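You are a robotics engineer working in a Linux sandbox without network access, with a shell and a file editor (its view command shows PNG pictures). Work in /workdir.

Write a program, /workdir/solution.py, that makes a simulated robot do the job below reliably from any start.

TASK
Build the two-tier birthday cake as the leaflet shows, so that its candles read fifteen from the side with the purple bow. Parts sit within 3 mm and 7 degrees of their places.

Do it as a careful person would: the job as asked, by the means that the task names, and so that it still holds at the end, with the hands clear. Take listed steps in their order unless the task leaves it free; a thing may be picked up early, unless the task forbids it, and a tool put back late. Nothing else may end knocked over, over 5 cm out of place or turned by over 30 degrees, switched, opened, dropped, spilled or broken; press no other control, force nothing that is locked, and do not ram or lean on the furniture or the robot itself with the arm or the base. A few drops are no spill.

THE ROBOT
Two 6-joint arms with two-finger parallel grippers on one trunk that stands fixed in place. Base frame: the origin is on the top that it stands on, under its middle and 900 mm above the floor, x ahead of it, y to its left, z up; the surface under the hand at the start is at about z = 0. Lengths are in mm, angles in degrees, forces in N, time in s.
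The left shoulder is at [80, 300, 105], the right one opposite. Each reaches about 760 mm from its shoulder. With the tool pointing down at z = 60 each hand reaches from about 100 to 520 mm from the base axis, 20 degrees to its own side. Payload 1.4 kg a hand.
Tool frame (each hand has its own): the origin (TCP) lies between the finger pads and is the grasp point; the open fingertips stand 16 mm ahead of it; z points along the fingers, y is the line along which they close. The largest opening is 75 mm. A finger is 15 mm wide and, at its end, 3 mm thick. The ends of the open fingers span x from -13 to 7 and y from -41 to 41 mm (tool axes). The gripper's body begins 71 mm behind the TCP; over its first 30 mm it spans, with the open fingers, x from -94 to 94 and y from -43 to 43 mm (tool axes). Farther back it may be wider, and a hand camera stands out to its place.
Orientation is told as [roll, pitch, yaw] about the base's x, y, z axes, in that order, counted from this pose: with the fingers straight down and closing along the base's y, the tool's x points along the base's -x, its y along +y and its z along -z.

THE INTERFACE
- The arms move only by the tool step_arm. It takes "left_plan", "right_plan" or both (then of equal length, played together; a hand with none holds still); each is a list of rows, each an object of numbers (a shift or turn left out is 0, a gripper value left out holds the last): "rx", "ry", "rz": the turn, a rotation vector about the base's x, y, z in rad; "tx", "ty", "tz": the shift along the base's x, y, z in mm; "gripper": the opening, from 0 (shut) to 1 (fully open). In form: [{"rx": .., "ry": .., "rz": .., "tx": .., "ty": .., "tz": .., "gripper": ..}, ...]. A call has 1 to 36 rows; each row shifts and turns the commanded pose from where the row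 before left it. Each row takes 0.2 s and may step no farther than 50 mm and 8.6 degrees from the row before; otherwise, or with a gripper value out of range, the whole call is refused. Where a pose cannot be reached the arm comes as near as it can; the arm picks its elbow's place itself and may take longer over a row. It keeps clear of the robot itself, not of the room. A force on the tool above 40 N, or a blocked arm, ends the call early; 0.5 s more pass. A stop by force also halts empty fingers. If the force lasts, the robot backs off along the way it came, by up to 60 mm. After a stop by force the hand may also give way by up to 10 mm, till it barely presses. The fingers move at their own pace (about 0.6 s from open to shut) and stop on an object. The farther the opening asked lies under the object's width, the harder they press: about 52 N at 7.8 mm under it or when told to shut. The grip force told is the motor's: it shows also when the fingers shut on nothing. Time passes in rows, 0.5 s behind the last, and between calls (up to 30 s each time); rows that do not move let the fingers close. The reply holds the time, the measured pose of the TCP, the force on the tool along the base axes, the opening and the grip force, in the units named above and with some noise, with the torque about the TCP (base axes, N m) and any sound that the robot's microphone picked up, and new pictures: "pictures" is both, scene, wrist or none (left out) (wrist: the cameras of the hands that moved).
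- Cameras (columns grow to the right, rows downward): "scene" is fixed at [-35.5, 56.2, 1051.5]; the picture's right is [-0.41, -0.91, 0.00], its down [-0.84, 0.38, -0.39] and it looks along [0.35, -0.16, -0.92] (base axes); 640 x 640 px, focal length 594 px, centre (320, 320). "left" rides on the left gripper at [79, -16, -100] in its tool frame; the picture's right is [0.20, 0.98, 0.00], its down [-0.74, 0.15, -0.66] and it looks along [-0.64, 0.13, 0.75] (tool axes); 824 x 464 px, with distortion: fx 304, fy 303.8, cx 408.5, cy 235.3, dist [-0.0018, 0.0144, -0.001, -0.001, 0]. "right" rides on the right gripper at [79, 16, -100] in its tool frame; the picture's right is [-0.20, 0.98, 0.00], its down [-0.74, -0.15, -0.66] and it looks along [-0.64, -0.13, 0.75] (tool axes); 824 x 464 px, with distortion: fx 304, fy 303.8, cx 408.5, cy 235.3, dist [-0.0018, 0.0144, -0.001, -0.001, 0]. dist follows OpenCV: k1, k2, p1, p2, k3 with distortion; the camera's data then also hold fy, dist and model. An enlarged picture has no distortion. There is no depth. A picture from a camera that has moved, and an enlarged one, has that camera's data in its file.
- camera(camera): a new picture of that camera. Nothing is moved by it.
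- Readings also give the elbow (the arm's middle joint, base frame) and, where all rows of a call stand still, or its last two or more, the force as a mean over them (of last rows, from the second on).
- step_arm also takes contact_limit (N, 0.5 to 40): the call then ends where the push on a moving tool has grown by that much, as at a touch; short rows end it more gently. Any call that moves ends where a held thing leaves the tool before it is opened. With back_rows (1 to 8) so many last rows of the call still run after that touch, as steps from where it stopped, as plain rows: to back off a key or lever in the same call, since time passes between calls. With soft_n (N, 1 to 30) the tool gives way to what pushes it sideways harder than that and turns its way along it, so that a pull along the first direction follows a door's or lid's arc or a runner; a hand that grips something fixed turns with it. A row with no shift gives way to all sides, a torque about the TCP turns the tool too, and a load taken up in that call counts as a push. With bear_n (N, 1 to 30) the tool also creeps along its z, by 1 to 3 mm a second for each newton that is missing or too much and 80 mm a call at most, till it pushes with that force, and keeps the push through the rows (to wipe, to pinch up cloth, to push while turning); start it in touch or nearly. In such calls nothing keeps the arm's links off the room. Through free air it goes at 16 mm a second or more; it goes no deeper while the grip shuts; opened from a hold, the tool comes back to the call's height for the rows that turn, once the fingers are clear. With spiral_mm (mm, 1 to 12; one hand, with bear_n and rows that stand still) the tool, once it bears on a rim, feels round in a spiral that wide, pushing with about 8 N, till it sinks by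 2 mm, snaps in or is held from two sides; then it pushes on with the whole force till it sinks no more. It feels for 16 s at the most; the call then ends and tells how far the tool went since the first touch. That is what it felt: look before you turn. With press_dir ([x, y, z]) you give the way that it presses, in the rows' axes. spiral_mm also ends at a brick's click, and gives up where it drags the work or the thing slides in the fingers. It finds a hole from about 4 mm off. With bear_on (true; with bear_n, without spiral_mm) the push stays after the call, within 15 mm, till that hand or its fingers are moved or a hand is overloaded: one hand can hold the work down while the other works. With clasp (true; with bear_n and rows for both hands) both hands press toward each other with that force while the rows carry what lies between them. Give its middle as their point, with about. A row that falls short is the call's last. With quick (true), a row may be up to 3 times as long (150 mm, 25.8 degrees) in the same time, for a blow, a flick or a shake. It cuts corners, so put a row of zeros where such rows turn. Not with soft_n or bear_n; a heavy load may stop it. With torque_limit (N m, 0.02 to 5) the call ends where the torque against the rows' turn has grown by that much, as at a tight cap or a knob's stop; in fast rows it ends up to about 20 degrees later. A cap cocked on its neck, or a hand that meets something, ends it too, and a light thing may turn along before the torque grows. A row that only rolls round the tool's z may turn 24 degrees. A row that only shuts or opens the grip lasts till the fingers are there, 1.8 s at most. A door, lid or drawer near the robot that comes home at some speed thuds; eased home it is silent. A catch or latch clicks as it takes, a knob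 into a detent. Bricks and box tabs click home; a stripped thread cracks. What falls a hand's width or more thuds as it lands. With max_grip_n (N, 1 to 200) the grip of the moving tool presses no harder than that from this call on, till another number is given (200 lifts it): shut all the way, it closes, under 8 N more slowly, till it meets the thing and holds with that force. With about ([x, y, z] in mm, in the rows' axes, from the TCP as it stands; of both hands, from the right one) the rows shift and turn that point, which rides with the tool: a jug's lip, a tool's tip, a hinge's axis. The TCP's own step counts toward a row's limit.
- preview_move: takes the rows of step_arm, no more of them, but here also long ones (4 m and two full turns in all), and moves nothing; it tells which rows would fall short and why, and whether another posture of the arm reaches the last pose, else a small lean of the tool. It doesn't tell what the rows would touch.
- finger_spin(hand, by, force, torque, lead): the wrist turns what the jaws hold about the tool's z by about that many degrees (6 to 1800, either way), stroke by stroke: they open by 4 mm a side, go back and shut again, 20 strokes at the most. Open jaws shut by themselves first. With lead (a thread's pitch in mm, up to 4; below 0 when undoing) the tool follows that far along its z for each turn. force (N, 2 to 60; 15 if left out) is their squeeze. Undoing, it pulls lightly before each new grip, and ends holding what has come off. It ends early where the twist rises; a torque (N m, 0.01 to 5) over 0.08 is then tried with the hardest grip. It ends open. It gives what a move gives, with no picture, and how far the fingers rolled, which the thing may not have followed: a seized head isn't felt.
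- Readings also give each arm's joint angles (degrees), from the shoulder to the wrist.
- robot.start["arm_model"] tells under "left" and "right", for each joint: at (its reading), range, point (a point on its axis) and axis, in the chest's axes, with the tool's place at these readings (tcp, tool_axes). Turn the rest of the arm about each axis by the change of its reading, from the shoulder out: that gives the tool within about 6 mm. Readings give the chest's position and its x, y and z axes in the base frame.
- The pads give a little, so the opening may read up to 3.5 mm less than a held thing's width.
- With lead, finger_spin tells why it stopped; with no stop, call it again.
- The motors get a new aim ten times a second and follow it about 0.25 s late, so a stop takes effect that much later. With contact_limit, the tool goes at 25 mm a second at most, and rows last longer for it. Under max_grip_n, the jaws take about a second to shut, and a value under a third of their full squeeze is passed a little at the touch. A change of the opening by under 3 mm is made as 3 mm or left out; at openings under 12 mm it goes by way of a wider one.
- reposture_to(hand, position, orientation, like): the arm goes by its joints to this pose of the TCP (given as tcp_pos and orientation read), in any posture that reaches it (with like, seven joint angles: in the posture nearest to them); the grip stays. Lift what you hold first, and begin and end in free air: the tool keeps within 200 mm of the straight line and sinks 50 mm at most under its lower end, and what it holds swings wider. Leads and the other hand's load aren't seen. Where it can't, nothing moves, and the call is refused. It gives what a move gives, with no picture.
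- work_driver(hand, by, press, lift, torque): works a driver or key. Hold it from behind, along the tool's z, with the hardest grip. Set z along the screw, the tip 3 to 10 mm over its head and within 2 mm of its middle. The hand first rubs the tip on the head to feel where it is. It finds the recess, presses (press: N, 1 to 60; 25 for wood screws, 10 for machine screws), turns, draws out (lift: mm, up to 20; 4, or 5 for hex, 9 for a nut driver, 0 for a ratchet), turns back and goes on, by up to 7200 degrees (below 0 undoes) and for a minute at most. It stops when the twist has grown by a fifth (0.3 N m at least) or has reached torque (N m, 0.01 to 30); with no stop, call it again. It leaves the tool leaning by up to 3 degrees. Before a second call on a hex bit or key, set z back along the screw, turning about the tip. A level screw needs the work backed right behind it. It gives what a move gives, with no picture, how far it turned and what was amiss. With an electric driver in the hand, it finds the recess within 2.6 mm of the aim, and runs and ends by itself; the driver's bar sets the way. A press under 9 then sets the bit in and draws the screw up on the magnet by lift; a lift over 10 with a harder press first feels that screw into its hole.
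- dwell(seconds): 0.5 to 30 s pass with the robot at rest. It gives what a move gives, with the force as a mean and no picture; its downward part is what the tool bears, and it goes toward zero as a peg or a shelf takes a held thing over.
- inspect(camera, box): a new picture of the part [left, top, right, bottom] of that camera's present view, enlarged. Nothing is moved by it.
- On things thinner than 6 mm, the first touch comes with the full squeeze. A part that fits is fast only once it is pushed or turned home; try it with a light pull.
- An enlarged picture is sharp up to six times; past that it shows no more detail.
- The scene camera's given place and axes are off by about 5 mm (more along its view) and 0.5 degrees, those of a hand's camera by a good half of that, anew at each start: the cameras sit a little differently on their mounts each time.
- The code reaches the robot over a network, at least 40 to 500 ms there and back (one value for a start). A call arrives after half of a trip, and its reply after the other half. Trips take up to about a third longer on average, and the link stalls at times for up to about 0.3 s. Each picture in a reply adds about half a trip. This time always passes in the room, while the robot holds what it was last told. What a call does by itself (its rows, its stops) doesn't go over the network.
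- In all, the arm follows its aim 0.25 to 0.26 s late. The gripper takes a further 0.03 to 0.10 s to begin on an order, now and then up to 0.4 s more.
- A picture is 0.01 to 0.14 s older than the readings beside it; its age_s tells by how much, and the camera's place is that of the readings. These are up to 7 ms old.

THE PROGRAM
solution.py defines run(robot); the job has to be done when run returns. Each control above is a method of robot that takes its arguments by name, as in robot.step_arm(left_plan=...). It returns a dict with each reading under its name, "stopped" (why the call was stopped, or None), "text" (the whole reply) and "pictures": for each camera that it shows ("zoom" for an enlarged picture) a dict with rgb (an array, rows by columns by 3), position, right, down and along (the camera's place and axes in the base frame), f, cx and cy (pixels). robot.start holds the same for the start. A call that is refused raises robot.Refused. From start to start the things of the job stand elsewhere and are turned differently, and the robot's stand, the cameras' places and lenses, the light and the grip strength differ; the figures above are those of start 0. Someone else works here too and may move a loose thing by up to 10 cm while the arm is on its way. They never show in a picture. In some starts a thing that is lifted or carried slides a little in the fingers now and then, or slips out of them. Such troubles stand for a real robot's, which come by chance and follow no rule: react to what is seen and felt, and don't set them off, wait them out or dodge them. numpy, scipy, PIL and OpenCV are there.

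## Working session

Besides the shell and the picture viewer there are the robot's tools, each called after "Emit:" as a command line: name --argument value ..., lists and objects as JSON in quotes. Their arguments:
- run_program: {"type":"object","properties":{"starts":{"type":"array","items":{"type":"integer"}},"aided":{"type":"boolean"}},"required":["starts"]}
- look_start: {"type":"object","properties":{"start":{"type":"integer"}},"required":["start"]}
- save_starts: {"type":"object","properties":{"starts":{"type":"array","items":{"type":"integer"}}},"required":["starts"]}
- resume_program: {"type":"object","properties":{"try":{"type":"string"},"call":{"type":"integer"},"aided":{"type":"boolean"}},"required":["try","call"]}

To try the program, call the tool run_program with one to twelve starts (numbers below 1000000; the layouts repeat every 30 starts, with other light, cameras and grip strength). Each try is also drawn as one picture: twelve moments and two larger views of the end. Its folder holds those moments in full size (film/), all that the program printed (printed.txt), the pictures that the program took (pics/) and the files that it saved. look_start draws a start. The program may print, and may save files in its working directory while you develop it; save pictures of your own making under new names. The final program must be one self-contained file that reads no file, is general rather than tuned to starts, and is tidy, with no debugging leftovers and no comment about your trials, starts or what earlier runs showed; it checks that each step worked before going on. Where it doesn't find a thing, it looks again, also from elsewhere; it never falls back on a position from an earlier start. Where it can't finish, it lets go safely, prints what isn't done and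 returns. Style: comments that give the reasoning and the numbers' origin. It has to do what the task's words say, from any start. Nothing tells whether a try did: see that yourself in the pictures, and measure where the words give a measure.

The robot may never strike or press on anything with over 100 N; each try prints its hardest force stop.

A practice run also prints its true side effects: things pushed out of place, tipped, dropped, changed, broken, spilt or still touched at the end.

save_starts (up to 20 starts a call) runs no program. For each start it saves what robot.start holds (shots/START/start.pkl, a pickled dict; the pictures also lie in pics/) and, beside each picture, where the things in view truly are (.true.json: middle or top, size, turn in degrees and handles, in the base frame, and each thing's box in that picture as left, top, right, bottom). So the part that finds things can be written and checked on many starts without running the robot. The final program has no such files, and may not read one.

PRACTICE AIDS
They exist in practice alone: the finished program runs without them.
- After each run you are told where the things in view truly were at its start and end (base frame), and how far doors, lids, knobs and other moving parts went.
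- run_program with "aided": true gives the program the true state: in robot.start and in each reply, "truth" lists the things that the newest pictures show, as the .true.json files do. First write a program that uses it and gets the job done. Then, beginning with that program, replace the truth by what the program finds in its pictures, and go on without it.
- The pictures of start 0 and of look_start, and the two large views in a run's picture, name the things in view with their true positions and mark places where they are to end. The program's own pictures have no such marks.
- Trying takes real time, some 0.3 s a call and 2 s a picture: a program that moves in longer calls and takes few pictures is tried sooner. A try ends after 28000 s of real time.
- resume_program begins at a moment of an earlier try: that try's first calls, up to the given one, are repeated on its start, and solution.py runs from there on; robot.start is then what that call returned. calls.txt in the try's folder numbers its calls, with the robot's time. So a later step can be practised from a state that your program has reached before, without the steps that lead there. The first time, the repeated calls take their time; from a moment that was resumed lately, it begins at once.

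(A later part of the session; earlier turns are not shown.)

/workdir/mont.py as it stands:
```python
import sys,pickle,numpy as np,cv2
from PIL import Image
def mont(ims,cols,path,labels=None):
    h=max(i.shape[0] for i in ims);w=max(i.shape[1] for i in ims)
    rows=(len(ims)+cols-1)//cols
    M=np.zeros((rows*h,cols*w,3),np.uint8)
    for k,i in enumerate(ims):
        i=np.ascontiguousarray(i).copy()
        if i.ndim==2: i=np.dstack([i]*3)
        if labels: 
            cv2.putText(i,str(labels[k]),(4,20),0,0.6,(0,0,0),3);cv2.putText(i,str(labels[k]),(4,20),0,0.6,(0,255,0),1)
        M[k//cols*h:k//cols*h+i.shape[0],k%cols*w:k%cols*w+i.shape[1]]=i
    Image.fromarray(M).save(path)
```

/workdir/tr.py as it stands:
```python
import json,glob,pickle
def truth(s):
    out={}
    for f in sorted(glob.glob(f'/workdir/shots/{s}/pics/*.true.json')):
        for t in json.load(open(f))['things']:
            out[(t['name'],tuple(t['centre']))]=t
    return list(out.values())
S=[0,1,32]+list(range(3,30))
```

View /workdir/runs/003_start14/film.png

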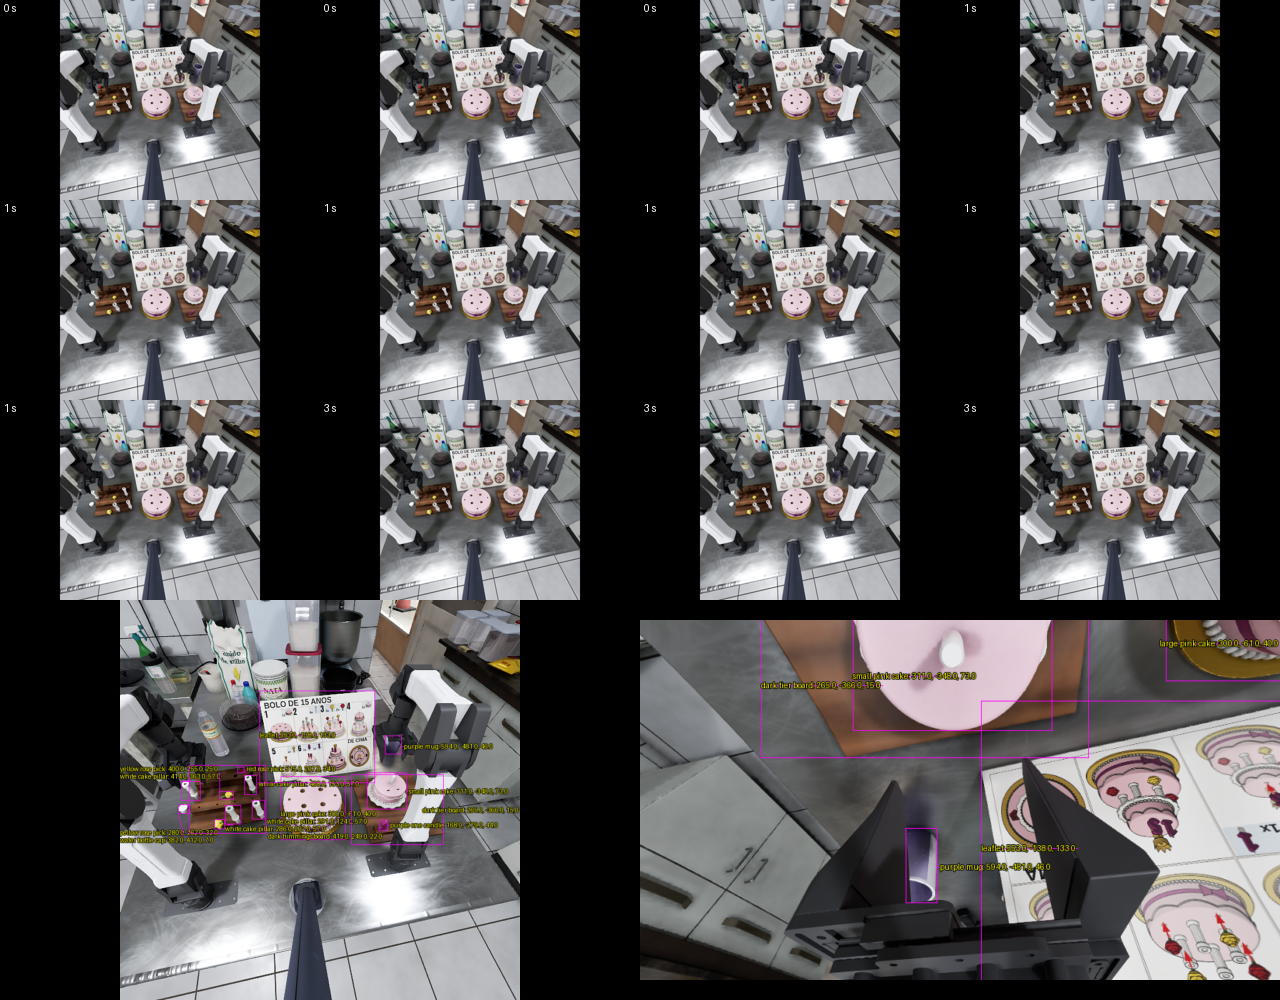

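```bash
cd /workdir; python3 -c "
from mont import *
mont([np.array(Image.open(f'runs/003_start14/pics/{k:03d}_zoom.png'))[...,:3] for k in [3,4,7,5,6,8]],3,'tmp/a.png')
"
```

```text
(no output)
```

View /workdir/tmp/a.png

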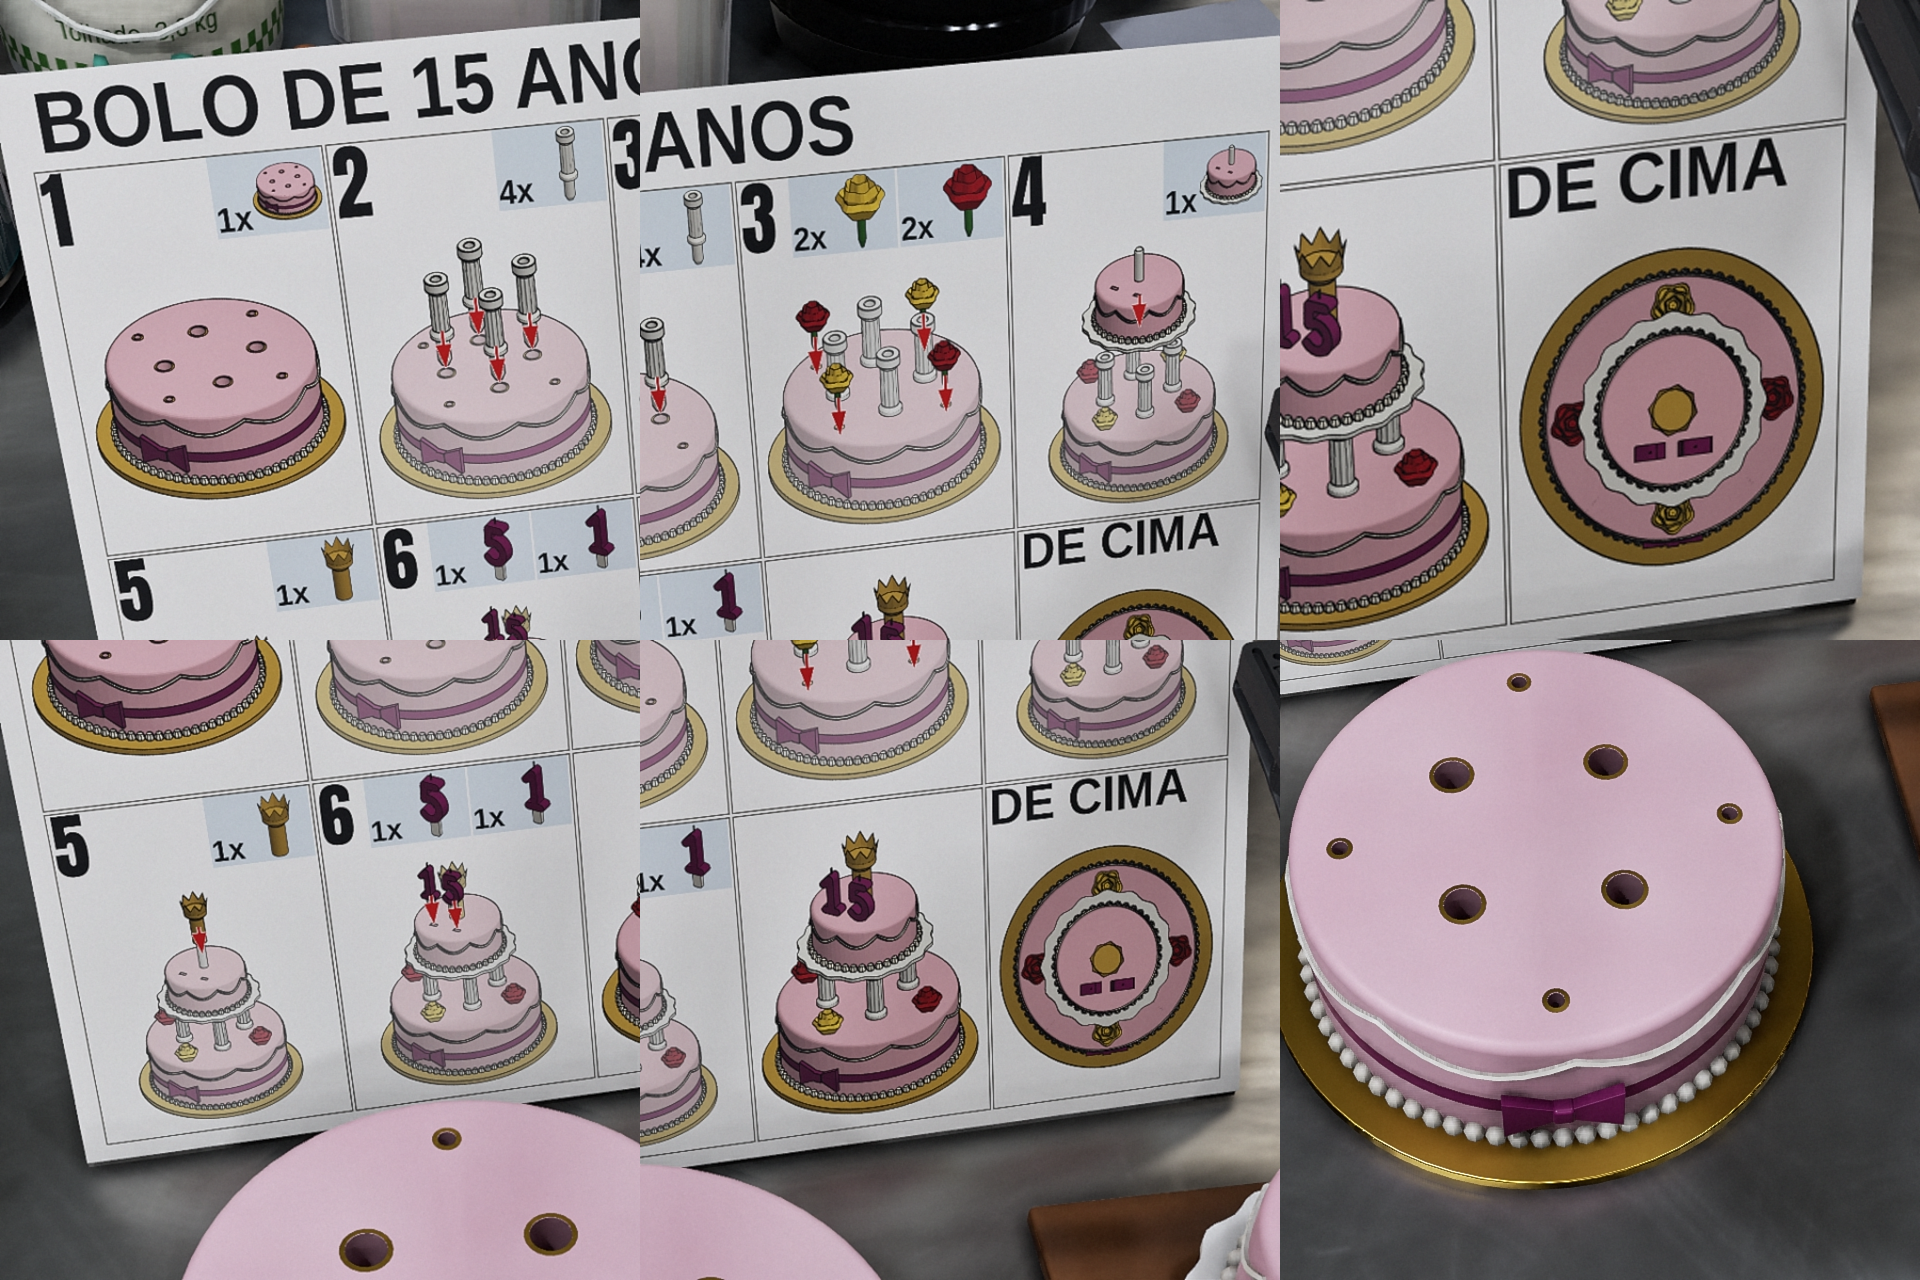

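```bash
cd /workdir; cat > fitk.py <<'E'
import pickle,numpy as np
from scipy.spatial.transform import Rotation as Rot
from scipy.optimize import least_squares
from tr import *
D=[]
for s in S:
    d=pickle.load(open(f'shots/{s}/start.pkl','rb'))
    sc=d['pictures']['scene']
    print(s,d['left_tcp_pos'],d['right_tcp_pos'],d['chest position'],'scene',sc['position'],sc['f'],'wrist',[(d['pictures'][h]['f'],d['pictures'][h]['cx'],d['pictures'][h]['cy'],list(d['pictures'][h]['dist'])[:2],d['pictures'][h]['rgb'].shape[:2]) for h in ('left','right')][0], d['arm_model']['left']['point'][0])
    for h in ('left','right'):
        m=d['arm_model'][h]; p=d['pictures'][h]
        R=np.array(m['tool_axes']).T
        t=np.array(d[h+'_tcp_pos'])
        if s<6: print('     ',h,np.round(R.T@(p['position']-t),1),np.round(R.T@p['right'],3),np.round(R.T@p['along'],3),p['f'],p['cx'])
E
python3 fitk.py
```

```text
0 [397.8, 293.9, 117.3] [398.2, -294.3, 125.1] [-0.0, -0.1, 105.1] scene [ -35.5   56.2 1051.5] 593.7 wrist (304.0, 408.5, 235.3, [np.float64(-0.0018), np.float64(0.0144)], (464, 824)) [60.0, 300.0, -40.9]
      left [  80.   -15.7 -100. ] [ 0.203  0.979 -0.001] [-0.644  0.134  0.754] 304.0 408.5
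      right [ 79.1  15.5 -99.8] [-0.203  0.979 -0.001] [-0.643 -0.133  0.754] 304.0 408.5
1 [398.3, 294.5, 118.3] [398.1, -293.7, 124.3] [-0.1, 0.0, 105.0] scene [-913.3 1727.4  753.3] 879.2 wrist (304.0, 408.5, 235.3, [np.float64(-0.0018), np.float64(0.0144)], (464, 824)) [60.0, 300.0, -40.9]
      left [ 79.  -15.  -99.8] [0.202 0.979 0.001] [-0.644  0.132  0.754] 304.0 408.5
      right [ 79.5  16.  -99.7] [-0.204  0.979 -0.   ] [-0.644 -0.134  0.753] 304.0 408.5
32 [197.7, 521.7, 114.1] [397.2, -295.1, 125.2] [-0.2, -0.1, 104.9] scene [ -66.4 -363.4  868.3] 609.4 wrist (304.0, 408.5, 235.3, [np.float64(-0.0018), np.float64(0.0144)], (464, 824)) [60.0, 300.0, -40.9]
3 [397.7, 293.7, 116.4] [397.9, -294.1, 124.4] [-0.0, 0.1, 104.9] scene [-339.5  623.9  378.8] 591.7 wrist (304.0, 408.5, 235.3, [np.float64(-0.0018), np.float64(0.0144)], (464, 824)) [60.0, 300.0, -40.9]
      left [ 80.3 -16.2 -98.9] [0.202 0.979 0.001] [-0.643  0.132  0.754] 304.0 408.5
      right [ 78.7  15.5 -99.5] [-0.204  0.979  0.001] [-0.643 -0.135  0.754] 304.0 408.5
4 [397.2, 294.2, 117.1] [397.7, -295.0, 125.1] [0.1, -0.0, 104.9] scene [ -324.7 -1225.5   539.3] 879.2 wrist (304.0, 408.5, 235.3, [np.float64(-0.0018), np.float64(0.0144)], (464, 824)) [60.0, 300.0, -40.9]
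      left [ 78.6 -17.9 -99.9] [ 0.202  0.979 -0.   ] [-0.642  0.133  0.755] 304.0 408.5
      right [ 77.9  16.  -99.7] [-0.204  0.979  0.   ] [-0.642 -0.134  0.755] 304.0 408.5
5 [397.4, 294.5, 117.0] [397.6, -294.7, 124.9] [-0.0, -0.0, 105.1] scene [-86.5 -18.5 633.8] 303.7 wrist (304.0, 408.5, 235.3, [np.float64(-0.0018), np.float64(0.0144)], (464, 824)) [60.0, 300.0, -40.9]
      left [ 79.3 -15.7 -99.5] [ 0.203  0.979 -0.001] [-0.642  0.133  0.755] 304.0 408.5
      right [ 78.9  15.5 -99.7] [-0.203  0.979  0.   ] [-0.642 -0.134  0.755] 304.0 408.5
6 [397.2, 293.6, 112.9] [398.3, -294.2, 124.7] [0.2, -0.1, 104.9] scene [-1.0000e+00 -3.4100e+02  1.0725e+03] 679.8 wrist (304.0, 408.5, 235.3, [np.float64(-0.0018), np.float64(0.0144)], (464, 824)) [60.0, 300.0, -40.9]
7 [397.9, 294.5, 116.7] [397.6, -294.3, 124.6] [0.1, 0.1, 104.8] scene [ -514.6 -1523.8   623.7] 879.2 wrist (304.0, 408.5, 235.3, [np.float64(-0.0018), np.float64(0.0144)], (464, 824)) [60.0, 300.0, -40.9]
8 [397.5, 294.1, 116.9] [397.8, -294.9, 125.0] [0.0, -0.1, 105.0] scene [-10.2 676.6 839.4] 609.8 wrist (304.0, 408.5, 235.3, [np.float64(-0.0018), np.float64(0.0144)], (464, 824)) [60.0, 300.0, -40.9]
9 [397.5, 294.2, 133.0] [398.3, -294.2, 124.8] [-0.1, 0.0, 105.1] scene [-627.6 1479.8  674.7] 879.2 wrist (304.0, 408.5, 235.3, [np.float64(-0.0018), np.float64(0.0144)], (464, 824)) [60.0, 300.0, -40.9]
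10 [398.0, 294.3, 119.2] [396.8, -294.6, 125.9] [-0.0, -0.0, 104.9] scene [-502.7  743.5  679. ] 759.0 wrist (304.0, 408.5, 235.3, [np.float64(-0.0018), np.float64(0.0144)], (464, 824)) [60.0, 300.0, -40.9]
11 [397.3, 294.3, 116.5] [398.0, -295.0, 125.0] [0.1, -0.1, 105.0] scene [-126.2 -721.5 1208.4] 828.7 wrist (304.0, 408.5, 235.3, [np.float64(-0.0018), np.float64(0.0144)], (464, 824)) [60.0, 300.0, -40.9]
12 [397.3, 294.6, 117.0] [398.5, -294.6, 124.8] [0.0, 0.1, 104.9] scene [  21.2 -206.4 1114.9] 665.4 wrist (304.0, 408.5, 235.3, [np.float64(-0.0018), np.float64(0.0144)], (464, 824)) [60.0, 300.0, -40.9]
13 [397.4, 293.8, 117.0] [397.6, -293.7, 124.4] [0.1, -0.0, 105.1] scene [-689.4 1224.4  540. ] 879.2 wrist (304.0, 408.5, 235.3, [np.float64(-0.0018), np.float64(0.0144)], (464, 824)) [60.0, 300.0, -40.9]
14 [394.5, 293.8, 121.7] [398.0, -294.2, 125.2] [0.3, -0.0, 105.0] scene [-87.6 -12.8 631. ] 313.4 wrist (304.0, 408.5, 235.3, [np.float64(-0.0018), np.float64(0.0144)], (464, 824)) [60.0, 300.0, -40.9]
15 [397.2, 293.6, 117.4] [397.6, -294.3, 125.1] [-0.0, -0.0, 105.0] scene [  35.5 -961.6  402.8] 752.0 wrist (304.0, 408.5, 235.3, [np.float64(-0.0018), np.float64(0.0144)], (464, 824)) [60.0, 300.0, -40.9]
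16 [397.1, 293.9, 118.2] [397.5, -295.5, 125.5] [0.1, 0.0, 105.0] scene [-256.2 -624.   684.8] 581.4 wrist (304.0, 408.5, 235.3, [np.float64(-0.0018), np.float64(0.0144)], (464, 824)) [60.0, 300.0, -40.9]
17 [396.6, 293.4, 117.4] [397.6, -293.8, 125.0] [0.3, -0.4, 104.9] scene [-611.4  963.  1306.1] 879.2 wrist (304.0, 408.5, 235.3, [np.float64(-0.0018), np.float64(0.0144)], (464, 824)) [60.0, 300.0, -40.9]
18 [394.2, 294.4, 117.4] [398.5, -294.4, 124.8] [0.1, -0.2, 104.9] scene [-162.    17.7 1431.5] 753.2 wrist (304.0, 408.5, 235.3, [np.float64(-0.0018), np.float64(0.0144)], (464, 824)) [60.0, 300.0, -40.9]
19 [397.9, 293.9, 116.6] [397.8, -293.7, 124.9] [-0.2, 0.1, 104.8] scene [-94.6 308.4 880.8] 560.1 wrist (304.0, 408.5, 235.3, [np.float64(-0.0018), np.float64(0.0144)], (464, 824)) [60.0, 300.0, -40.9]
20 [397.8, 294.0, 117.5] [397.5, -294.9, 125.3] [0.0, -0.0, 105.1] scene [-1216.5  1401.4   645.2] 879.2 wrist (304.0, 408.5, 235.3, [np.float64(-0.0018), np.float64(0.0144)], (464, 824)) [60.0, 300.0, -40.9]
21 [397.4, 294.0, 116.7] [398.2, -295.2, 124.6] [-0.2, 0.0, 105.0] scene [-84.8  -1.7 633. ] 247.7 wrist (304.0, 408.5, 235.3, [np.float64(-0.0018), np.float64(0.0144)], (464, 824)) [60.0, 300.0, -40.9]
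22 [397.5, 293.5, 118.8] [397.5, -294.0, 125.5] [-0.1, 0.1, 105.0] scene [-82.1 -22.  637.8] 287.2 wrist (304.0, 408.5, 235.3, [np.float64(-0.0018), np.float64(0.0144)], (464, 824)) [60.0, 300.0, -40.9]
23 [397.3, 294.1, 118.2] [398.2, -294.7, 125.2] [-0.0, -0.0, 105.0] scene [-104.3 -697.9 1227.3] 869.8 wrist (304.0, 408.5, 235.3, [np.float64(-0.0018), np.float64(0.0144)], (464, 824)) [60.0, 300.0, -40.9]
24 [397.7, 294.4, 124.4] [399.3, -294.1, 127.1] [0.1, 0.1, 105.0] scene [ -93.5 -905.7  383.4] 629.1 wrist (304.0, 408.5, 235.3, [np.float64(-0.0018), np.float64(0.0144)], (464, 824)) [60.0, 300.0, -40.9]
25 [396.9, 294.7, 117.1] [398.2, -294.8, 124.9] [-0.1, 0.1, 105.0] scene [-156.2 -312.9 1405.2] 761.0 wrist (304.0, 408.5, 235.3, [np.float64(-0.0018), np.float64(0.0144)], (464, 824)) [60.0, 300.0, -40.9]
26 [397.7, 294.4, 109.1] [398.0, -294.4, 124.6] [0.1, -0.0, 105.1] scene [ -18.6 -111.1 1107.1] 704.8 wrist (304.0, 408.5, 235.3, [np.float64(-0.0018), np.float64(0.0144)], (464, 824)) [60.0, 300.0, -40.9]
27 [397.8, 294.5, 118.8] [397.8, -294.5, 125.9] [0.2, 0.1, 105.1] scene [ -26.7 -276.8 1132.9] 611.3 wrist (304.0, 408.5, 235.3, [np.float64(-0.0018), np.float64(0.0144)], (464, 824)) [60.0, 300.0, -40.9]
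28 [396.8, 293.3, 117.4] [398.1, -294.8, 124.4] [-0.1, 0.1, 105.0] scene [ -316.8 -1182.7   539.4] 879.2 wrist (304.0, 408.5, 235.3, [np.float64(-0.0018), np.float64(0.0144)], (464, 824)) [60.0, 300.0, -40.9]
29 [397.6, 294.5, 118.2] [398.2, -294.3, 125.8] [0.1, -0.1, 105.0] scene [-895.6 2350.2  633.1] 879.2 wrist (304.0, 408.5, 235.3, [np.float64(-0.0018), np.float64(0.0144)], (464, 824)) [60.0, 300.0, -40.9]
```

```bash
cd /workdir; mkdir -p src exp; cat > kin0.py <<'E'
import numpy as np, pickle, os
from scipy.spatial.transform import Rotation as Rot
D=np.pi/180
BASE={'left':np.array([60.,300.,0.]),'right':np.array([60.,-300.,0.])}
SG={'left':1,'right':-1}
R0=np.diag([-1.,1.,-1.])
TCP=np.array([44.1,0,166.]); L45=74.0
def rot(ax,a):
    a=np.asarray(a,float);c,s=np.cos(a),np.sin(a);R=np.zeros(a.shape+(3,3));i,j=(ax+1)%3,(ax+2)%3
    R[...,ax,ax]=1;R[...,i,i]=c;R[...,j,j]=c;R[...,i,j]=-s;R[...,j,i]=s;return R
def q_of(h,J):
    s=SG[h];return np.array([-s*J[0],J[1],J[3],J[4],s*(J[5]-90),s*J[6]])*D
def fk(h,q):
    q=np.asarray(q);th=np.pi-q[...,1]-q[...,2]-q[...,3];a=q[...,1]+q[...,2]
    r=20+264*np.sin(q[...,1])+245*np.sin(a)-60*np.cos(a)+L45*np.sin(th)
    z=105+264*np.cos(q[...,1])+245*np.cos(a)+60*np.sin(a)-L45*np.cos(th)
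    R=rot(2,q[...,0])@rot(1,-th)@rot(0,q[...,4])@rot(2,q[...,5])@R0
    return BASE[h]+np.stack([r*np.cos(q[...,0]),r*np.sin(q[...,0]),z],-1)+R@TCP,R
LF=np.hypot(245,60);AF=np.arctan2(60,245)
def ik(h,p,R):
    W=p-R@TCP-BASE[h];psi=np.arctan2(W[...,1],W[...,0]);M=rot(2,-psi)@R@R0
    phi=np.arcsin(np.clip(-M[...,1,2],-1,1));rho=np.arctan2(M[...,1,0],M[...,1,1]);th=np.arctan2(-M[...,0,2],M[...,2,2])
    r=np.hypot(W[...,0],W[...,1])-20-L45*np.sin(th);z=W[...,2]-105+L45*np.cos(th)
    c=(r*r+z*z-264**2-LF**2)/(2*264*LF);e=np.arccos(np.clip(c,-1,1))
    q2=np.arctan2(r,z)-np.arctan2(LF*np.sin(e),264+LF*np.cos(e));q3=e+AF
    q=np.stack([psi,q2,q3,np.pi-th-q2-q3,phi,rho],-1)
    return q,np.abs(c)<1
LO=np.array([-145,-88,16,-88,-88,-118])*D;HI=np.array([145,118,175,88,88,118])*D
def pose_of(r,h):
    return np.array(r[h+'_tcp_pos']),Rot.from_euler('xyz',r[h+'_orientation'],degrees=True).as_matrix()@R0
CAMP={'left':np.array([79.,-16,-100]),'right':np.array([79.,16,-100])}
CAMR={h:Rot.from_matrix(np.array([[s*.203,.979,0],[-.738,s*.153,-.657],[-.643,s*.1333,.754]]).T).as_matrix() for h,s in SG.items()}
class Log:
    def __init__(s,robot): s.r=robot;s.start=robot.start;s.Refused=robot.Refused;s.L=[('start',{},robot.start)]
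    def __getattr__(s,n):
        def f(**k):
            r=getattr(s.r,n)(**k);s.L.append((n,k,r));return r
        return f
    def save(s): pickle.dump(s.L,open('log.pkl','wb'))
class Bot:
    def __init__(s,robot):
        s.r=robot;s.last=robot.start;s.cmd={h:pose_of(robot.start,h) for h in SG}
    def q(s,h): return q_of(h,s.last[h+'_joint angles'])
    def qc(s,h): return ik(h,*s.cmd[h])[0]
    def rows(s,h,poses,g=None):
        p0,Ra=s.cmd[h];out=[]
        for p,R in poses:
            v=Rot.from_matrix(R@Ra.T).as_rotvec();d=p-p0
            out.append(dict(tx=d[0],ty=d[1],tz=d[2],rx=v[0],ry=v[1],rz=v[2]));p0,Ra=p,R
            out[-1]={k:float(x) for k,x in out[-1].items()}
            if g is not None: out[-1]['gripper']=g
        s.cmd[h]=(p0,Ra);return out
    def play(s,h,poses,g=None,**k):
        for i in range(0,len(poses),36):
            kk=dict(k)
            if i+36<len(poses): kk.pop('pictures',None)
            s.last=s.r.step_arm(**{h+'_plan':s.rows(h,poses[i:i+36],g)},**kk)
            if s.last['stopped'] or 'out of reach' in s.last['text']: print('STOP',s.last['text'])
        return s.last
    def goq(s,h,q,hold=2,**k):
        q0=s.qc(h);t=np.linspace(0,1,200)[:,None];P,R=fk(h,q0+(q-q0)*t)
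        st=np.maximum(np.linalg.norm(np.diff(P,axis=0),axis=1)/35,Rot.from_matrix(R[1:]@R[:-1].transpose(0,2,1)).magnitude()/(7.5*D))
        n=max(1,int(np.ceil(st.max()*199)));P,R=fk(h,q0+(q-q0)*np.linspace(0,1,n+1)[1:,None])
        ps=list(zip(P,R));return s.play(h,ps+[ps[-1]]*hold,**k)
    def gop(s,h,p,R=None,step=20,hold=2,**k):
        p0,Ra=s.cmd[h];R=Ra if R is None else R;v=Rot.from_matrix(R@Ra.T).as_rotvec();p=np.array(p,float)
        n=max(1,int(np.ceil(max(np.linalg.norm(p-p0)/step,np.linalg.norm(v)/(6*D)))))
        ps=[(p0+(p-p0)*i/n,Rot.from_rotvec(v*i/n).as_matrix()@Ra) for i in range(1,n+1)]
        return s.play(h,ps+[ps[-1]]*hold,**k)
def hull(h,q):
    p,R=fk(h,q)
    P=np.array([[0,41,16],[0,-41,16],[-94,43,-71],[-94,-43,-71],[10,43,-71],[10,-43,-71],[100,-SG[h]*16,-100],[90,-SG[h]*16,-75],[-84,0,-200],[0,0,-200]])
    return p[...,None,:]+P@np.swapaxes(R,-1,-2)
E
cat > solution.py <<'E'
import sys; sys.path.insert(0,'/workdir')
from kin0 import *
def run(robot):
    robot=Log(robot);b=Bot(robot);rng=np.random.default_rng(1)
    cake=np.array([t for t in robot.start['truth'] if t['name']=='large pink cake'][0]['centre']);cake[2]=80
    for h in ('left','right'):
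        b.goq(h,np.array([0,-10,75,75,0,0])*D)
    for h in ('left','right'):
        q=rng.uniform(LO+6*D,HI-6*D,(400000,6));q[:,0]=np.arctan2(*(cake-BASE[h])[1::-1])+rng.uniform(-.5,.5,len(q))
        def safe(q):
            H=hull(h,q)
            return (H[...,2].min(-1)>135)&((H[...,0]-np.minimum(H[...,2],300)*0.5).max(-1)<400)&(np.hypot(H[...,0],H[...,1]).min(-1)>130)&(H[...,0].min(-1)>100)
        q=q[safe(q)];p,R=fk(h,q);c=p+R@CAMP[h];v=np.einsum('nji,nj->ni',R@CAMR[h],cake-c);d=np.linalg.norm(v,axis=1)
        ok=(v[:,2]>0)&(abs(v[:,0]/v[:,2])<.6)&(v[:,1]/v[:,2]<-.25)&(v[:,1]/v[:,2]>-.45)&(d<400)&(d>170)&((c[:,2]-80)/d>.55)
        q=q[ok];print(h,len(q))
        cur=b.qc(h);n=0;cand=list(q[:40])
        while cand and n<22:
            cand.sort(key=lambda x:np.abs(x-cur).max())
            for i,x in enumerate(cand):
                if safe(cur+(x-cur)*np.linspace(0,1,30)[:,None])[3:].all(): break
            else: break
            cur=cand.pop(i);n+=1
            r=b.goq(h,cur,pictures='wrist')
            print(h,np.round(cur/D,1),np.round((b.q(h)-cur)/D,1),np.round(pose_of(r,h)[0]-fk(h,b.q(h))[0],1),r[h+'_force'])
        b.goq(h,np.array([cur[0]/D,-10,75,75,0,0])*D)
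        b.goq(h,np.array([0,-10,75,75,0,0])*D)
    robot.save()
E
```

```text
(no output)
```

Emit:
run_program --starts '[14,21,22]' --aided true

```text
start 14: the program ran to its end; ended at 102 s after 50 calls; force stops 0; side effects: none; picture: runs/004_start14/film.png
truly, at the start (base frame, mm): large pink cake middle [300.0, -61.0, 40.0], turned -93.0 degrees; white cake pillar middle [291.0, 124.0, 57.0], turned 169.0 degrees; white cake pillar middle [286.0, 207.0, 57.0], turned 107.0 degrees; white cake pillar middle [414.0, 363.0, 57.0], turned -92.0 degrees; white cake pillar middle [408.0, 153.0, 57.0], turned -106.0 degrees; red rose pick middle [543.0, 362.0, 25.0], turned 41.0 degrees; red rose pick middle [515.0, 207.0, 34.0], turned 21.0 degrees; yellow rose pick middle [400.0, 255.0, 25.0], turned -167.0 degrees; yellow rose pick middle [280.0, 262.0, 32.0], turned -32.0 degrees; small pink cake middle [311.0, -348.0, 73.0], turned -92.0 degrees; purple one candle middle [168.0, -279.0, 44.0], turned -92.0 degrees; gold crown topper middle [222.0, -467.0, 45.0], turned -147.0 degrees; dark trimmings board middle [419.0, 249.0, 22.0], turned -88.0 degrees; water bottle cap middle [382.0, 412.0, 7.0], turned -90.0 degrees; dark tier board middle [265.0, -366.0, 15.0], turned -92.0 degrees; leaflet middle [553.0, -138.0, 133.0], turned -89.0 degrees
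truly, at the end (base frame, mm): large pink cake middle [300.0, -61.0, 40.0], turned -93.0 degrees; white cake pillar middle [291.0, 124.0, 57.0], turned 169.0 degrees; white cake pillar middle [286.0, 207.0, 57.0], turned 107.0 degrees; white cake pillar middle [414.0, 363.0, 57.0], turned -92.0 degrees; white cake pillar middle [408.0, 153.0, 57.0], turned -106.0 degrees; red rose pick middle [543.0, 362.0, 25.0], turned 41.0 degrees; red rose pick middle [515.0, 207.0, 34.0], turned 21.0 degrees; yellow rose pick middle [400.0, 255.0, 25.0], turned -167.0 degrees; yellow rose pick middle [280.0, 262.0, 32.0], turned -32.0 degrees; small pink cake middle [311.0, -348.0, 73.0], turned -92.0 degrees; purple one candle middle [168.0, -279.0, 44.0], turned -92.0 degrees; purple five candle middle [165.0, -354.0, 44.0], turned -92.0 degrees; gold crown topper middle [222.0, -467.0, 45.0], turned -147.0 degrees; dark trimmings board middle [419.0, 249.0, 22.0], turned -88.0 degrees; dark tier board middle [265.0, -366.0, 15.0], turned -92.0 degrees; water bottle cap middle [382.0, 412.0, 7.0], turned -90.0 degrees
   -6.9 -62.7] [ 0.4  1.  -1.3 -0.5 -0.8  0.6] [-0.2 -0.2 -0.5] [2.2, -1.8, 2.5]
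right 170
right [ 20.9 -14.3  93.3  78.7  19.1   5.8] [-0.5  0.7 -0.5 -1.1 -0.8 -0.7] [-0.1  0.2 -0.2] [3.1, -0.2, 1.5]
right [20.7 -1.3 86.2 80.3 31.3 10.5] [-0.1 -0.7  1.1 -1.  -1.1 -0.6] [-0.2  0.5 -0.4] [-3.0, -0.1, -3.7]
right [ 19.5 -12.5 101.3  78.7  52.2  32.9] [ 0.4  0.6 -0.9  0.7 -1.3 -1.3] [-0.1  0.4 -0.6] [2.3, 0.9, 2.3]
right [ 33.1 -29.4 111.2  68.5  38.3  31.1] [-0.4  0.6 -1.1  1.3  0.6  0.6] [ 0.4  0.4 -0.3] [1.8, -0.6, 1.6]
right [22.7 -6.  95.1 78.8 29.6 39.8] [ 0.2 -1.1  1.8 -0.9  0.7 -0.8] [-0.1  0.3 -0.1] [-3.0, 0.3, -3.6]
right [ 41.3 -28.9 109.9  64.3   7.1  55.4] [-0.2  0.4 -0.8  1.1  0.4 -1.1] [ 0.1  0.5 -0.2] [1.3, -0.6, 2.6]
right [ 41.6 -38.1 113.3  71.3   2.8  62.5] [-0.6 -0.1 -0.9 -0.7  0.8 -0.7] [ 0.   0.4 -0.2] [2.0, -0.5, 1.9]
right [ 40.3 -27.7 110.7  69.1   7.6  71.4] [ 0.9 -0.4  0.6  1.1 -0.7 -1.5] [ 0.1  0.2 -0.5] [-2.0, 0.5, -3.5]
right [ 49.9 -30.   97.8  80.7  -3.4  81.4] [ 0.2 -0.1  1.5 -1.1  0.3 -1.5] [-0.1  0.1 -0.4] [1.2, -1.4, -3.1]
right [ 62.1  -8.4  77.8  81.7 -24.6  67.2] [-0.5  0.1  0.2 -0.7  1.1  0.6] [ 0.   0.3 -0.6] [0.5, -2.4, -4.3]
right [ 51.6  14.8  69.   78.5 -10.4  80.5] [ 0.3 -0.6  1.1  0.7 -0.6 -0.8] [-0.4  0.4 -0.6] [-2.0, -2.1, -2.8]
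right [ 24.8 -13.5  83.5  74.   14.2  82.1] [ 0.4  0.6 -1.   1.1 -0.7 -0.8] [0.1 0.5 0.1] [0.6, 0.4, 3.3]
right [ 17.3 -25.  104.1  66.1  23.6  98.2] [ 0.6  0.4 -0.3  0.3 -0.9 -1.4] [ 0.   0.5 -0.8] [1.9, 2.0, 3.0]
right [ 23.9 -37.1  99.9  76.2  14.3 102. ] [-1.  -0.2  0.9 -0.7  1.1 -0.2] [ 0.4  0.1 -0.1] [0.4, -1.1, -2.5]
right [ 19.  -26.4 116.3  55.4  31.4 106.2] [ 0.5 -0.5 -0.4  0.8 -1.  -1.1] [ 0.2 -0.   0.2] [-1.0, 1.7, 1.9]
right [ 22.  -27.7 118.7  53.1  33.1 107. ] [ 0.2  0.4 -0.5  0.5 -1.2 -1.3] [-0.2  0.1 -0.7] [2.7, -0.5, 3.3]
right [ 29.8 -44.8 126.1  45.9  16.5  87.2] [-0.6  0.1 -0.6  1.   0.9  0.7] [ 0.   0.2 -0.7] [1.7, -1.6, 2.6]
right [ 58.2 -16.5 103.5  58.3 -12.6  99.9] [-0.4 -0.9  2.1 -1.7  0.9 -0.7] [ 0.1 -0.1  0. ] [-0.4, -2.7, -3.7]
right [ 44.5   3.6  89.7  69.9   8.9 111.9] [ 0.5 -1.1  1.7 -1.2 -0.5 -0.8] [ 0.1 -0.4 -0.7] [-3.2, -2.3, -3.5]
right [ 50.1 -21.2 101.2  71.5 -12.4  51.4] [-0.5  0.1 -0.1 -1.3  0.8  0.9] [0.2 0.2 0. ] [1.9, 0.7, 1.8]
right [ 53.4 -35.  108.8  69.1 -10.5  49.4] [-0.1 -0.2 -0.1  0.9  0.2  0.3] [ 0.   0.3 -0.2] [1.7, 0.4, 3.4]
right [ 50.2   3.4  85.8  74.9 -19.9  30.3] [ 0.1 -1.2  2.2 -1.4  0.8  0.9] [0.1 0.3 0.1] [-1.1, -2.6, -3.5]

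start 21: the program ran to its end; ended at 106 s after 50 calls; force stops 0; side effects: none; picture: runs/004_start21/film.png
truly, at the start (base frame, mm): large pink cake middle [267.0, -27.0, 40.0], turned -96.0 degrees; white cake pillar middle [270.0, 383.0, 47.0], turned 133.0 degrees; white cake pillar middle [302.0, 223.0, 57.0], turned 43.0 degrees; white cake pillar middle [411.0, 279.0, 33.0], turned -98.0 degrees; white cake pillar middle [317.0, 160.0, 57.0], turned 179.0 degrees; red rose pick middle [419.0, 341.0, 32.0], turned 123.0 degrees; red rose pick middle [547.0, 261.0, 32.0], turned 25.0 degrees; yellow rose pick middle [551.0, 156.0, 32.0], turned 4.0 degrees; yellow rose pick middle [407.0, 203.0, 21.0], turned -90.0 degrees; small pink cake middle [325.0, -313.0, 73.0], turned -86.0 degrees; purple one candle middle [176.0, -258.0, 44.0], turned -86.0 degrees; purple five candle middle [181.0, -333.0, 44.0], turned -86.0 degrees; gold crown topper middle [207.0, -176.0, 14.0], turned 159.0 degrees; dark trimmings board middle [418.0, 255.0, 22.0], turned -90.0 degrees; water bottle cap middle [382.0, 412.0, 7.0], turned -90.0 degrees; dark tier board middle [282.0, -336.0, 15.0], turned -86.0 degrees
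truly, at the end (base frame, mm): large pink cake middle [267.0, -27.0, 40.0], turned -96.0 degrees; white cake pillar middle [270.0, 383.0, 47.0], turned 133.0 degrees; white cake pillar middle [302.0, 223.0, 57.0], turned 43.0 degrees; white cake pillar middle [411.0, 279.0, 33.0], turned -98.0 degrees; white cake pillar middle [317.0, 160.0, 57.0], turned 179.0 degrees; red rose pick middle [419.0, 341.0, 32.0], turned 123.0 degrees; red rose pick middle [547.0, 261.0, 32.0], turned 25.0 degrees; yellow rose pick middle [551.0, 156.0, 32.0], turned 4.0 degrees; yellow rose pick middle [407.0, 203.0, 21.0], turned -90.0 degrees; small pink cake middle [325.0, -313.0, 73.0], turned -86.0 degrees; purple one candle middle [176.0, -258.0, 44.0], turned -86.0 degrees; purple five candle middle [181.0, -333.0, 44.0], turned -86.0 degrees; gold crown topper middle [207.0, -176.0, 14.0], turned 159.0 degrees; dark trimmings board middle [418.0, 255.0, 22.0], turned -90.0 degrees; dark tier board middle [282.0, -336.0, 15.0], turned -86.0 degrees; water bottle cap middle [382.0, 412.0, 7.0], turned -90.0 degrees
6 -23.  -88.6] [-0.   0.6  1.3 -1.2  1.1  1.1] [-0.1 -0.3 -0.5] [-0.7, 0.8, -3.5]
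right 129
right [ 28.8 -14.3  93.3  78.7  19.1   5.8] [-0.6  0.6 -0.5 -0.7 -0.7 -0.6] [ 0.2  0.2 -0. ] [2.2, 0.5, 3.0]
right [28.7 -1.3 86.2 80.3 31.3 10.5] [-0.4 -1.   1.5 -0.8 -1.1 -0.4] [ 0.5  0.2 -0.1] [-1.8, -1.8, -3.1]
right [ 49.5 -18.9 107.1  63.4  19.8   7.1] [-0.3  0.5 -0.4  0.7  0.4  0.4] [0.3 0.5 0.1] [3.0, 1.7, 2.6]
right [ 38.9 -16.7 116.4  44.2  31.9  15.4] [ 0.8 -0.6 -0.5  0.5 -1.5 -0.9] [ 0.1  0.2 -0.2] [-0.1, 0.2, 2.4]
right [ 28.9 -38.1 107.   67.1   5.4  43.3] [ 0.4 -0.1  1.1 -0.7  0.7 -0.7] [0.4 0.2 0. ] [-1.8, 0.3, -2.6]
right [ 49.2 -28.9 109.9  64.3   7.1  55.4] [ 0.1 -0.7 -0.3  0.7 -0.4 -0.8] [0.1 0.2 0.1] [1.0, -1.4, 2.3]
right [ 49.5 -38.1 113.3  71.3   2.8  62.5] [-0.1 -0.1 -0.6 -0.9  0.6 -0.7] [ 0.2  0.1 -0.3] [0.4, -0.7, 2.4]
right [ 48.2 -27.7 110.7  69.1   7.6  71.4] [ 0.3 -1.   1.2  0.9 -0.3 -0.5] [-0.1  0.2 -0.1] [-1.3, -0.4, -2.5]
right [ 58.  -21.2 101.2  71.5 -12.4  51.4] [-0.  -0.6  1.2 -0.8  0.4  0.3] [-0.1 -0.2 -0.3] [0.4, -2.6, -2.9]
right [ 32.7 -13.5  83.5  74.   14.2  82.1] [ 0.9 -0.9  1.4 -1.2 -1.1 -1. ] [-0.3  0.5  0. ] [-2.1, -0.1, -4.2]
right [ 25.2 -25.  104.1  66.1  23.6  98.2] [ 0.6  0.5 -0.8  0.8 -1.  -0.9] [0.1 0.5 0.3] [1.3, 1.8, 3.5]
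right [ 31.9 -37.1  99.9  76.2  14.3 102. ] [-0.9 -0.2  1.  -0.8  0.6 -0.1] [ 0.   0.6 -0.1] [0.0, -0.4, -3.8]
right [ 26.9 -26.4 116.3  55.4  31.4 106.2] [ 0.2 -0.6 -0.9  1.5 -0.8 -0.1] [ 0.1  0.3 -0.1] [0.1, 1.7, 2.2]
right [ 30.  -27.7 118.7  53.1  33.1 107. ] [-0.5  0.7 -1.   1.2 -0.8 -0.2] [-0.4  0.5 -0.3] [2.7, -0.6, 2.0]
right [ 27.5 -39.3 132.4  37.7  31.3 104.8] [ 0.1  0.7 -1.1  1.4  0.6  0.7] [0.4 0.5 0. ] [1.6, 1.5, 3.3]
right [ 37.7 -44.8 126.1  45.9  16.5  87.2] [-0.8 -0.   1.1 -1.   1.   1.1] [-0.   0.4 -0.2] [-1.3, -1.1, -3.0]
right [ 51.  -23.7 124.9  27.9   8.6  85.2] [-0.5 -0.6  1.2  1.3  0.4  0.5] [-0.1  0.2 -0.5] [-1.0, -2.8, -3.1]
right [ 66.1 -16.5 103.5  58.3 -12.6  99.9] [-0.4 -0.7  1.6 -1.4  0.7 -0.5] [-0.   0.   0.1] [-1.0, -3.8, -3.3]
right [ 52.4   3.6  89.7  69.9   8.9 111.9] [ 0.5 -0.8  1.4 -1.  -0.6 -0.8] [-0.5  0.4 -0.5] [-3.1, -1.8, -2.5]
right [ 59.6  14.8  69.   78.5 -10.4  80.5] [-0.4 -1.2  1.4 -1.1  0.8  0.9] [-0.1  0.4 -0.5] [-2.0, -4.5, -4.1]
right [ 28.3 -17.5 106.1  63.9  29.2  48.5] [ 0.5  0.6 -0.4  0.4 -0.8  0.4] [ 0.2  0.3 -0.3] [1.5, 1.9, 2.5]
right [30.7 -6.  95.1 78.8 29.6 39.8] [-0.4 -0.6  1.2 -0.9 -0.9  0.6] [-0.1  0.3 -0.3] [-1.5, -1.5, -1.8]

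start 22: the program ran to its end; ended at 102 s after 50 calls; force stops 0; side effects: none; picture: runs/004_start22/film.png
truly, at the start (base frame, mm): large pink cake middle [255.0, -159.0, 40.0], turned -93.0 degrees; white cake pillar middle [292.0, 194.0, 57.0], turned -9.0 degrees; white cake pillar middle [466.0, 335.0, 12.0], turned -179.0 degrees; white cake pillar middle [303.0, 248.0, 57.0], turned -179.0 degrees; white cake pillar middle [307.0, 70.0, 57.0], turned 73.0 degrees; red rose pick middle [285.0, 23.0, 17.0], turned 121.0 degrees; red rose pick middle [399.0, 74.0, 32.0], turned 92.0 degrees; yellow rose pick middle [271.0, 114.0, 17.0], turned 30.0 degrees; yellow rose pick middle [516.0, 165.0, 32.0], turned 44.0 degrees; small pink cake middle [338.0, -425.0, 73.0], turned -90.0 degrees; purple five candle middle [193.0, -435.0, 44.0], turned -90.0 degrees; gold crown topper middle [168.0, -565.0, 45.0], turned 146.0 degrees; water bottle cap middle [382.0, 312.0, 7.0], turned -90.0 degrees; dark trimmings board middle [418.0, 155.0, 22.0], turned -90.0 degrees; leaflet middle [557.0, -207.0, 133.0], turned -90.0 degrees; dark tier board middle [293.0, -445.0, 15.0], turned -90.0 degrees
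truly, at the end (base frame, mm): large pink cake middle [255.0, -159.0, 40.0], turned -93.0 degrees; white cake pillar middle [292.0, 194.0, 57.0], turned -9.0 degrees; white cake pillar middle [466.0, 335.0, 12.0], turned -179.0 degrees; white cake pillar middle [303.0, 248.0, 57.0], turned -179.0 degrees; white cake pillar middle [307.0, 70.0, 57.0], turned 73.0 degrees; red rose pick middle [285.0, 23.0, 17.0], turned 121.0 degrees; red rose pick middle [399.0, 74.0, 32.0], turned 92.0 degrees; yellow rose pick middle [271.0, 114.0, 17.0], turned 30.0 degrees; yellow rose pick middle [516.0, 165.0, 32.0], turned 44.0 degrees; small pink cake middle [338.0, -425.0, 73.0], turned -90.0 degrees; purple one candle middle [193.0, -361.0, 44.0], turned -90.0 degrees; purple five candle middle [193.0, -435.0, 44.0], turned -90.0 degrees; gold crown topper middle [168.0, -565.0, 45.0], turned 146.0 degrees; water bottle cap middle [382.0, 312.0, 7.0], turned -90.0 degrees; leaflet middle [557.0, -207.0, 133.0], turned -90.0 degrees; dark trimmings board middle [418.0, 155.0, 22.0], turned -90.0 degrees
2.  -35.1] [ 0.4  1.   1.4 -1.  -0.7 -0.3] [ 0.2 -0.2  0.2] [0.0, 0.3, -1.3]
right 86
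right [ 10.8 -11.2 104.6  77.    4.8   5. ] [-0.3  0.7 -0.8 -0.4 -0.6 -0.6] [ 0.2  0.3 -0.2] [2.1, 0.6, 2.5]
right [ 24.3 -26.9 108.2  74.5  -5.8  11.6] [-0.5  0.2 -0.5  0.5  0.8 -0.7] [ 0.3  0.1 -0.3] [1.6, -0.3, 2.3]
right [ 19.4 -14.5  99.1  77.2  -0.4  32.5] [ 0.5 -0.4  1.2 -0.9 -0.4 -0.7] [ 0.1  0.  -0.7] [-2.5, 0.0, -4.2]
right [ 20.1 -21.5 106.8  74.   -0.8  33. ] [-0.2  0.7 -0.7  0.6 -0.  -0.6] [-0.1  0.1 -0.2] [1.0, 0.0, 3.0]
right [ 26.1 -39.1 103.5  80.   -7.1  38.2] [-0.6  0.3  1.3 -1.2  0.7 -0.6] [ 0.6  0.4 -0. ] [-0.3, -1.5, -2.6]
right [ 41.1 -21.2 101.2  71.5 -12.4  51.4] [-1.1 -0.6  1.4  0.7  1.  -0.3] [0.2 0.2 0. ] [-0.8, -2.6, -2.3]
right [ 34.9 -16.8 102.7  67.5  -4.1  59.7] [ 0.1 -0.9 -0.2  0.5 -0.4 -0.3] [-0.1 -0.1  0.1] [-0.5, 1.7, 1.8]
right [ 31.3 -27.7 110.7  69.1   7.6  71.4] [-0.1  0.1 -0.7 -0.7 -0.4 -0.4] [ 0.2  0.  -0.3] [0.3, 1.1, 2.0]
right [ 32.6 -38.1 113.3  71.3   2.8  62.5] [-0.5 -0.2 -0.4 -1.   0.7  0.5] [ 0.3  0.1 -0.2] [1.3, -2.2, 1.9]
right [ 26.8 -46.4 121.7  77.5  17.9  58.1] [-0.4  0.5 -0.9 -0.7 -0.4  1.4] [-0.   0.3  0. ] [1.6, 0.9, 2.4]
right [  8.2 -43.8 118.2  72.1  17.8  57.9] [-0.1 -0.3  1.   1.2 -0.5 -0. ] [-0.   0.2 -0.2] [-1.7, 1.7, -3.6]
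right [ 10.3 -27.8 104.   81.5  13.4  72.5] [-0.4 -0.2  1.1 -0.9  0.3 -0.8] [-0.   0.4 -0.3] [-1.0, -0.5, -3.2]
right [ 17.  -14.7 111.2  76.6  33.9  96.2] [-0.5 -0.7 -0.6  0.8 -1.2 -0.7] [-0.3  0.3 -0.2] [-0.3, -1.0, 1.9]
right [ 26.7 -17.   97.5  78.   16.6 106.4] [-0.8  0.4  1.2 -0.6  0.8 -0.2] [-0.1  0.1 -0.2] [0.3, -0.4, -2.9]
right [44.8 -6.5 94.6 74.5  4.  97.9] [-0.5 -0.7  1.2  0.7  0.9  0.7] [ 0.  -0.1 -0.1] [-1.9, -2.4, -2.5]
right [38.2 -0.3 96.8 69.5 -0.2 75. ] [ 0.1 -1.2 -0.2  0.6  0.7  1.1] [ 0.2  0.3 -0.4] [0.5, 0.1, 1.2]
right [ 60.4 -23.5 117.6  64.6 -13.6  79.7] [-0.8  0.1 -0.7  0.7  1.  -0.2] [ 0.1 -0.1 -0.1] [1.5, -0.2, 2.1]
right [ 40.9 -30.   97.8  80.7  -3.4  81.4] [-0.1 -0.1  1.2 -0.9 -0.2 -0.4] [ 0.2  0.3 -0.2] [-1.6, 1.0, -2.5]
right [ 50.8 -28.7 119.4  59.7  -6.2 103.1] [-0.7 -0.6 -0.6  1.   0.8 -0.9] [-0.1  0.2 -0.1] [0.6, -0.3, 2.2]
right [ 31.6 -55.8 141.3  38.    8.7  73.1] [ 0.  -0.2 -0.6  1.  -0.3  1.1] [ 0.2  0.3 -0.1] [-0.4, 1.3, 2.4]
right [ 17.2 -37.5 122.3  55.5  29.4 100.9] [ 0.5 -0.6  1.6 -1.3 -1.  -1.1] [-0.   0.3  0.3] [-1.5, 1.9, -3.5]
right [ 14.9 -37.1  99.9  76.2  14.3 102. ] [ 0.4 -0.1  1.4 -1.4  0.4 -0.6] [ 0.   0.3 -0.4] [0.0, 1.2, -3.5]
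```

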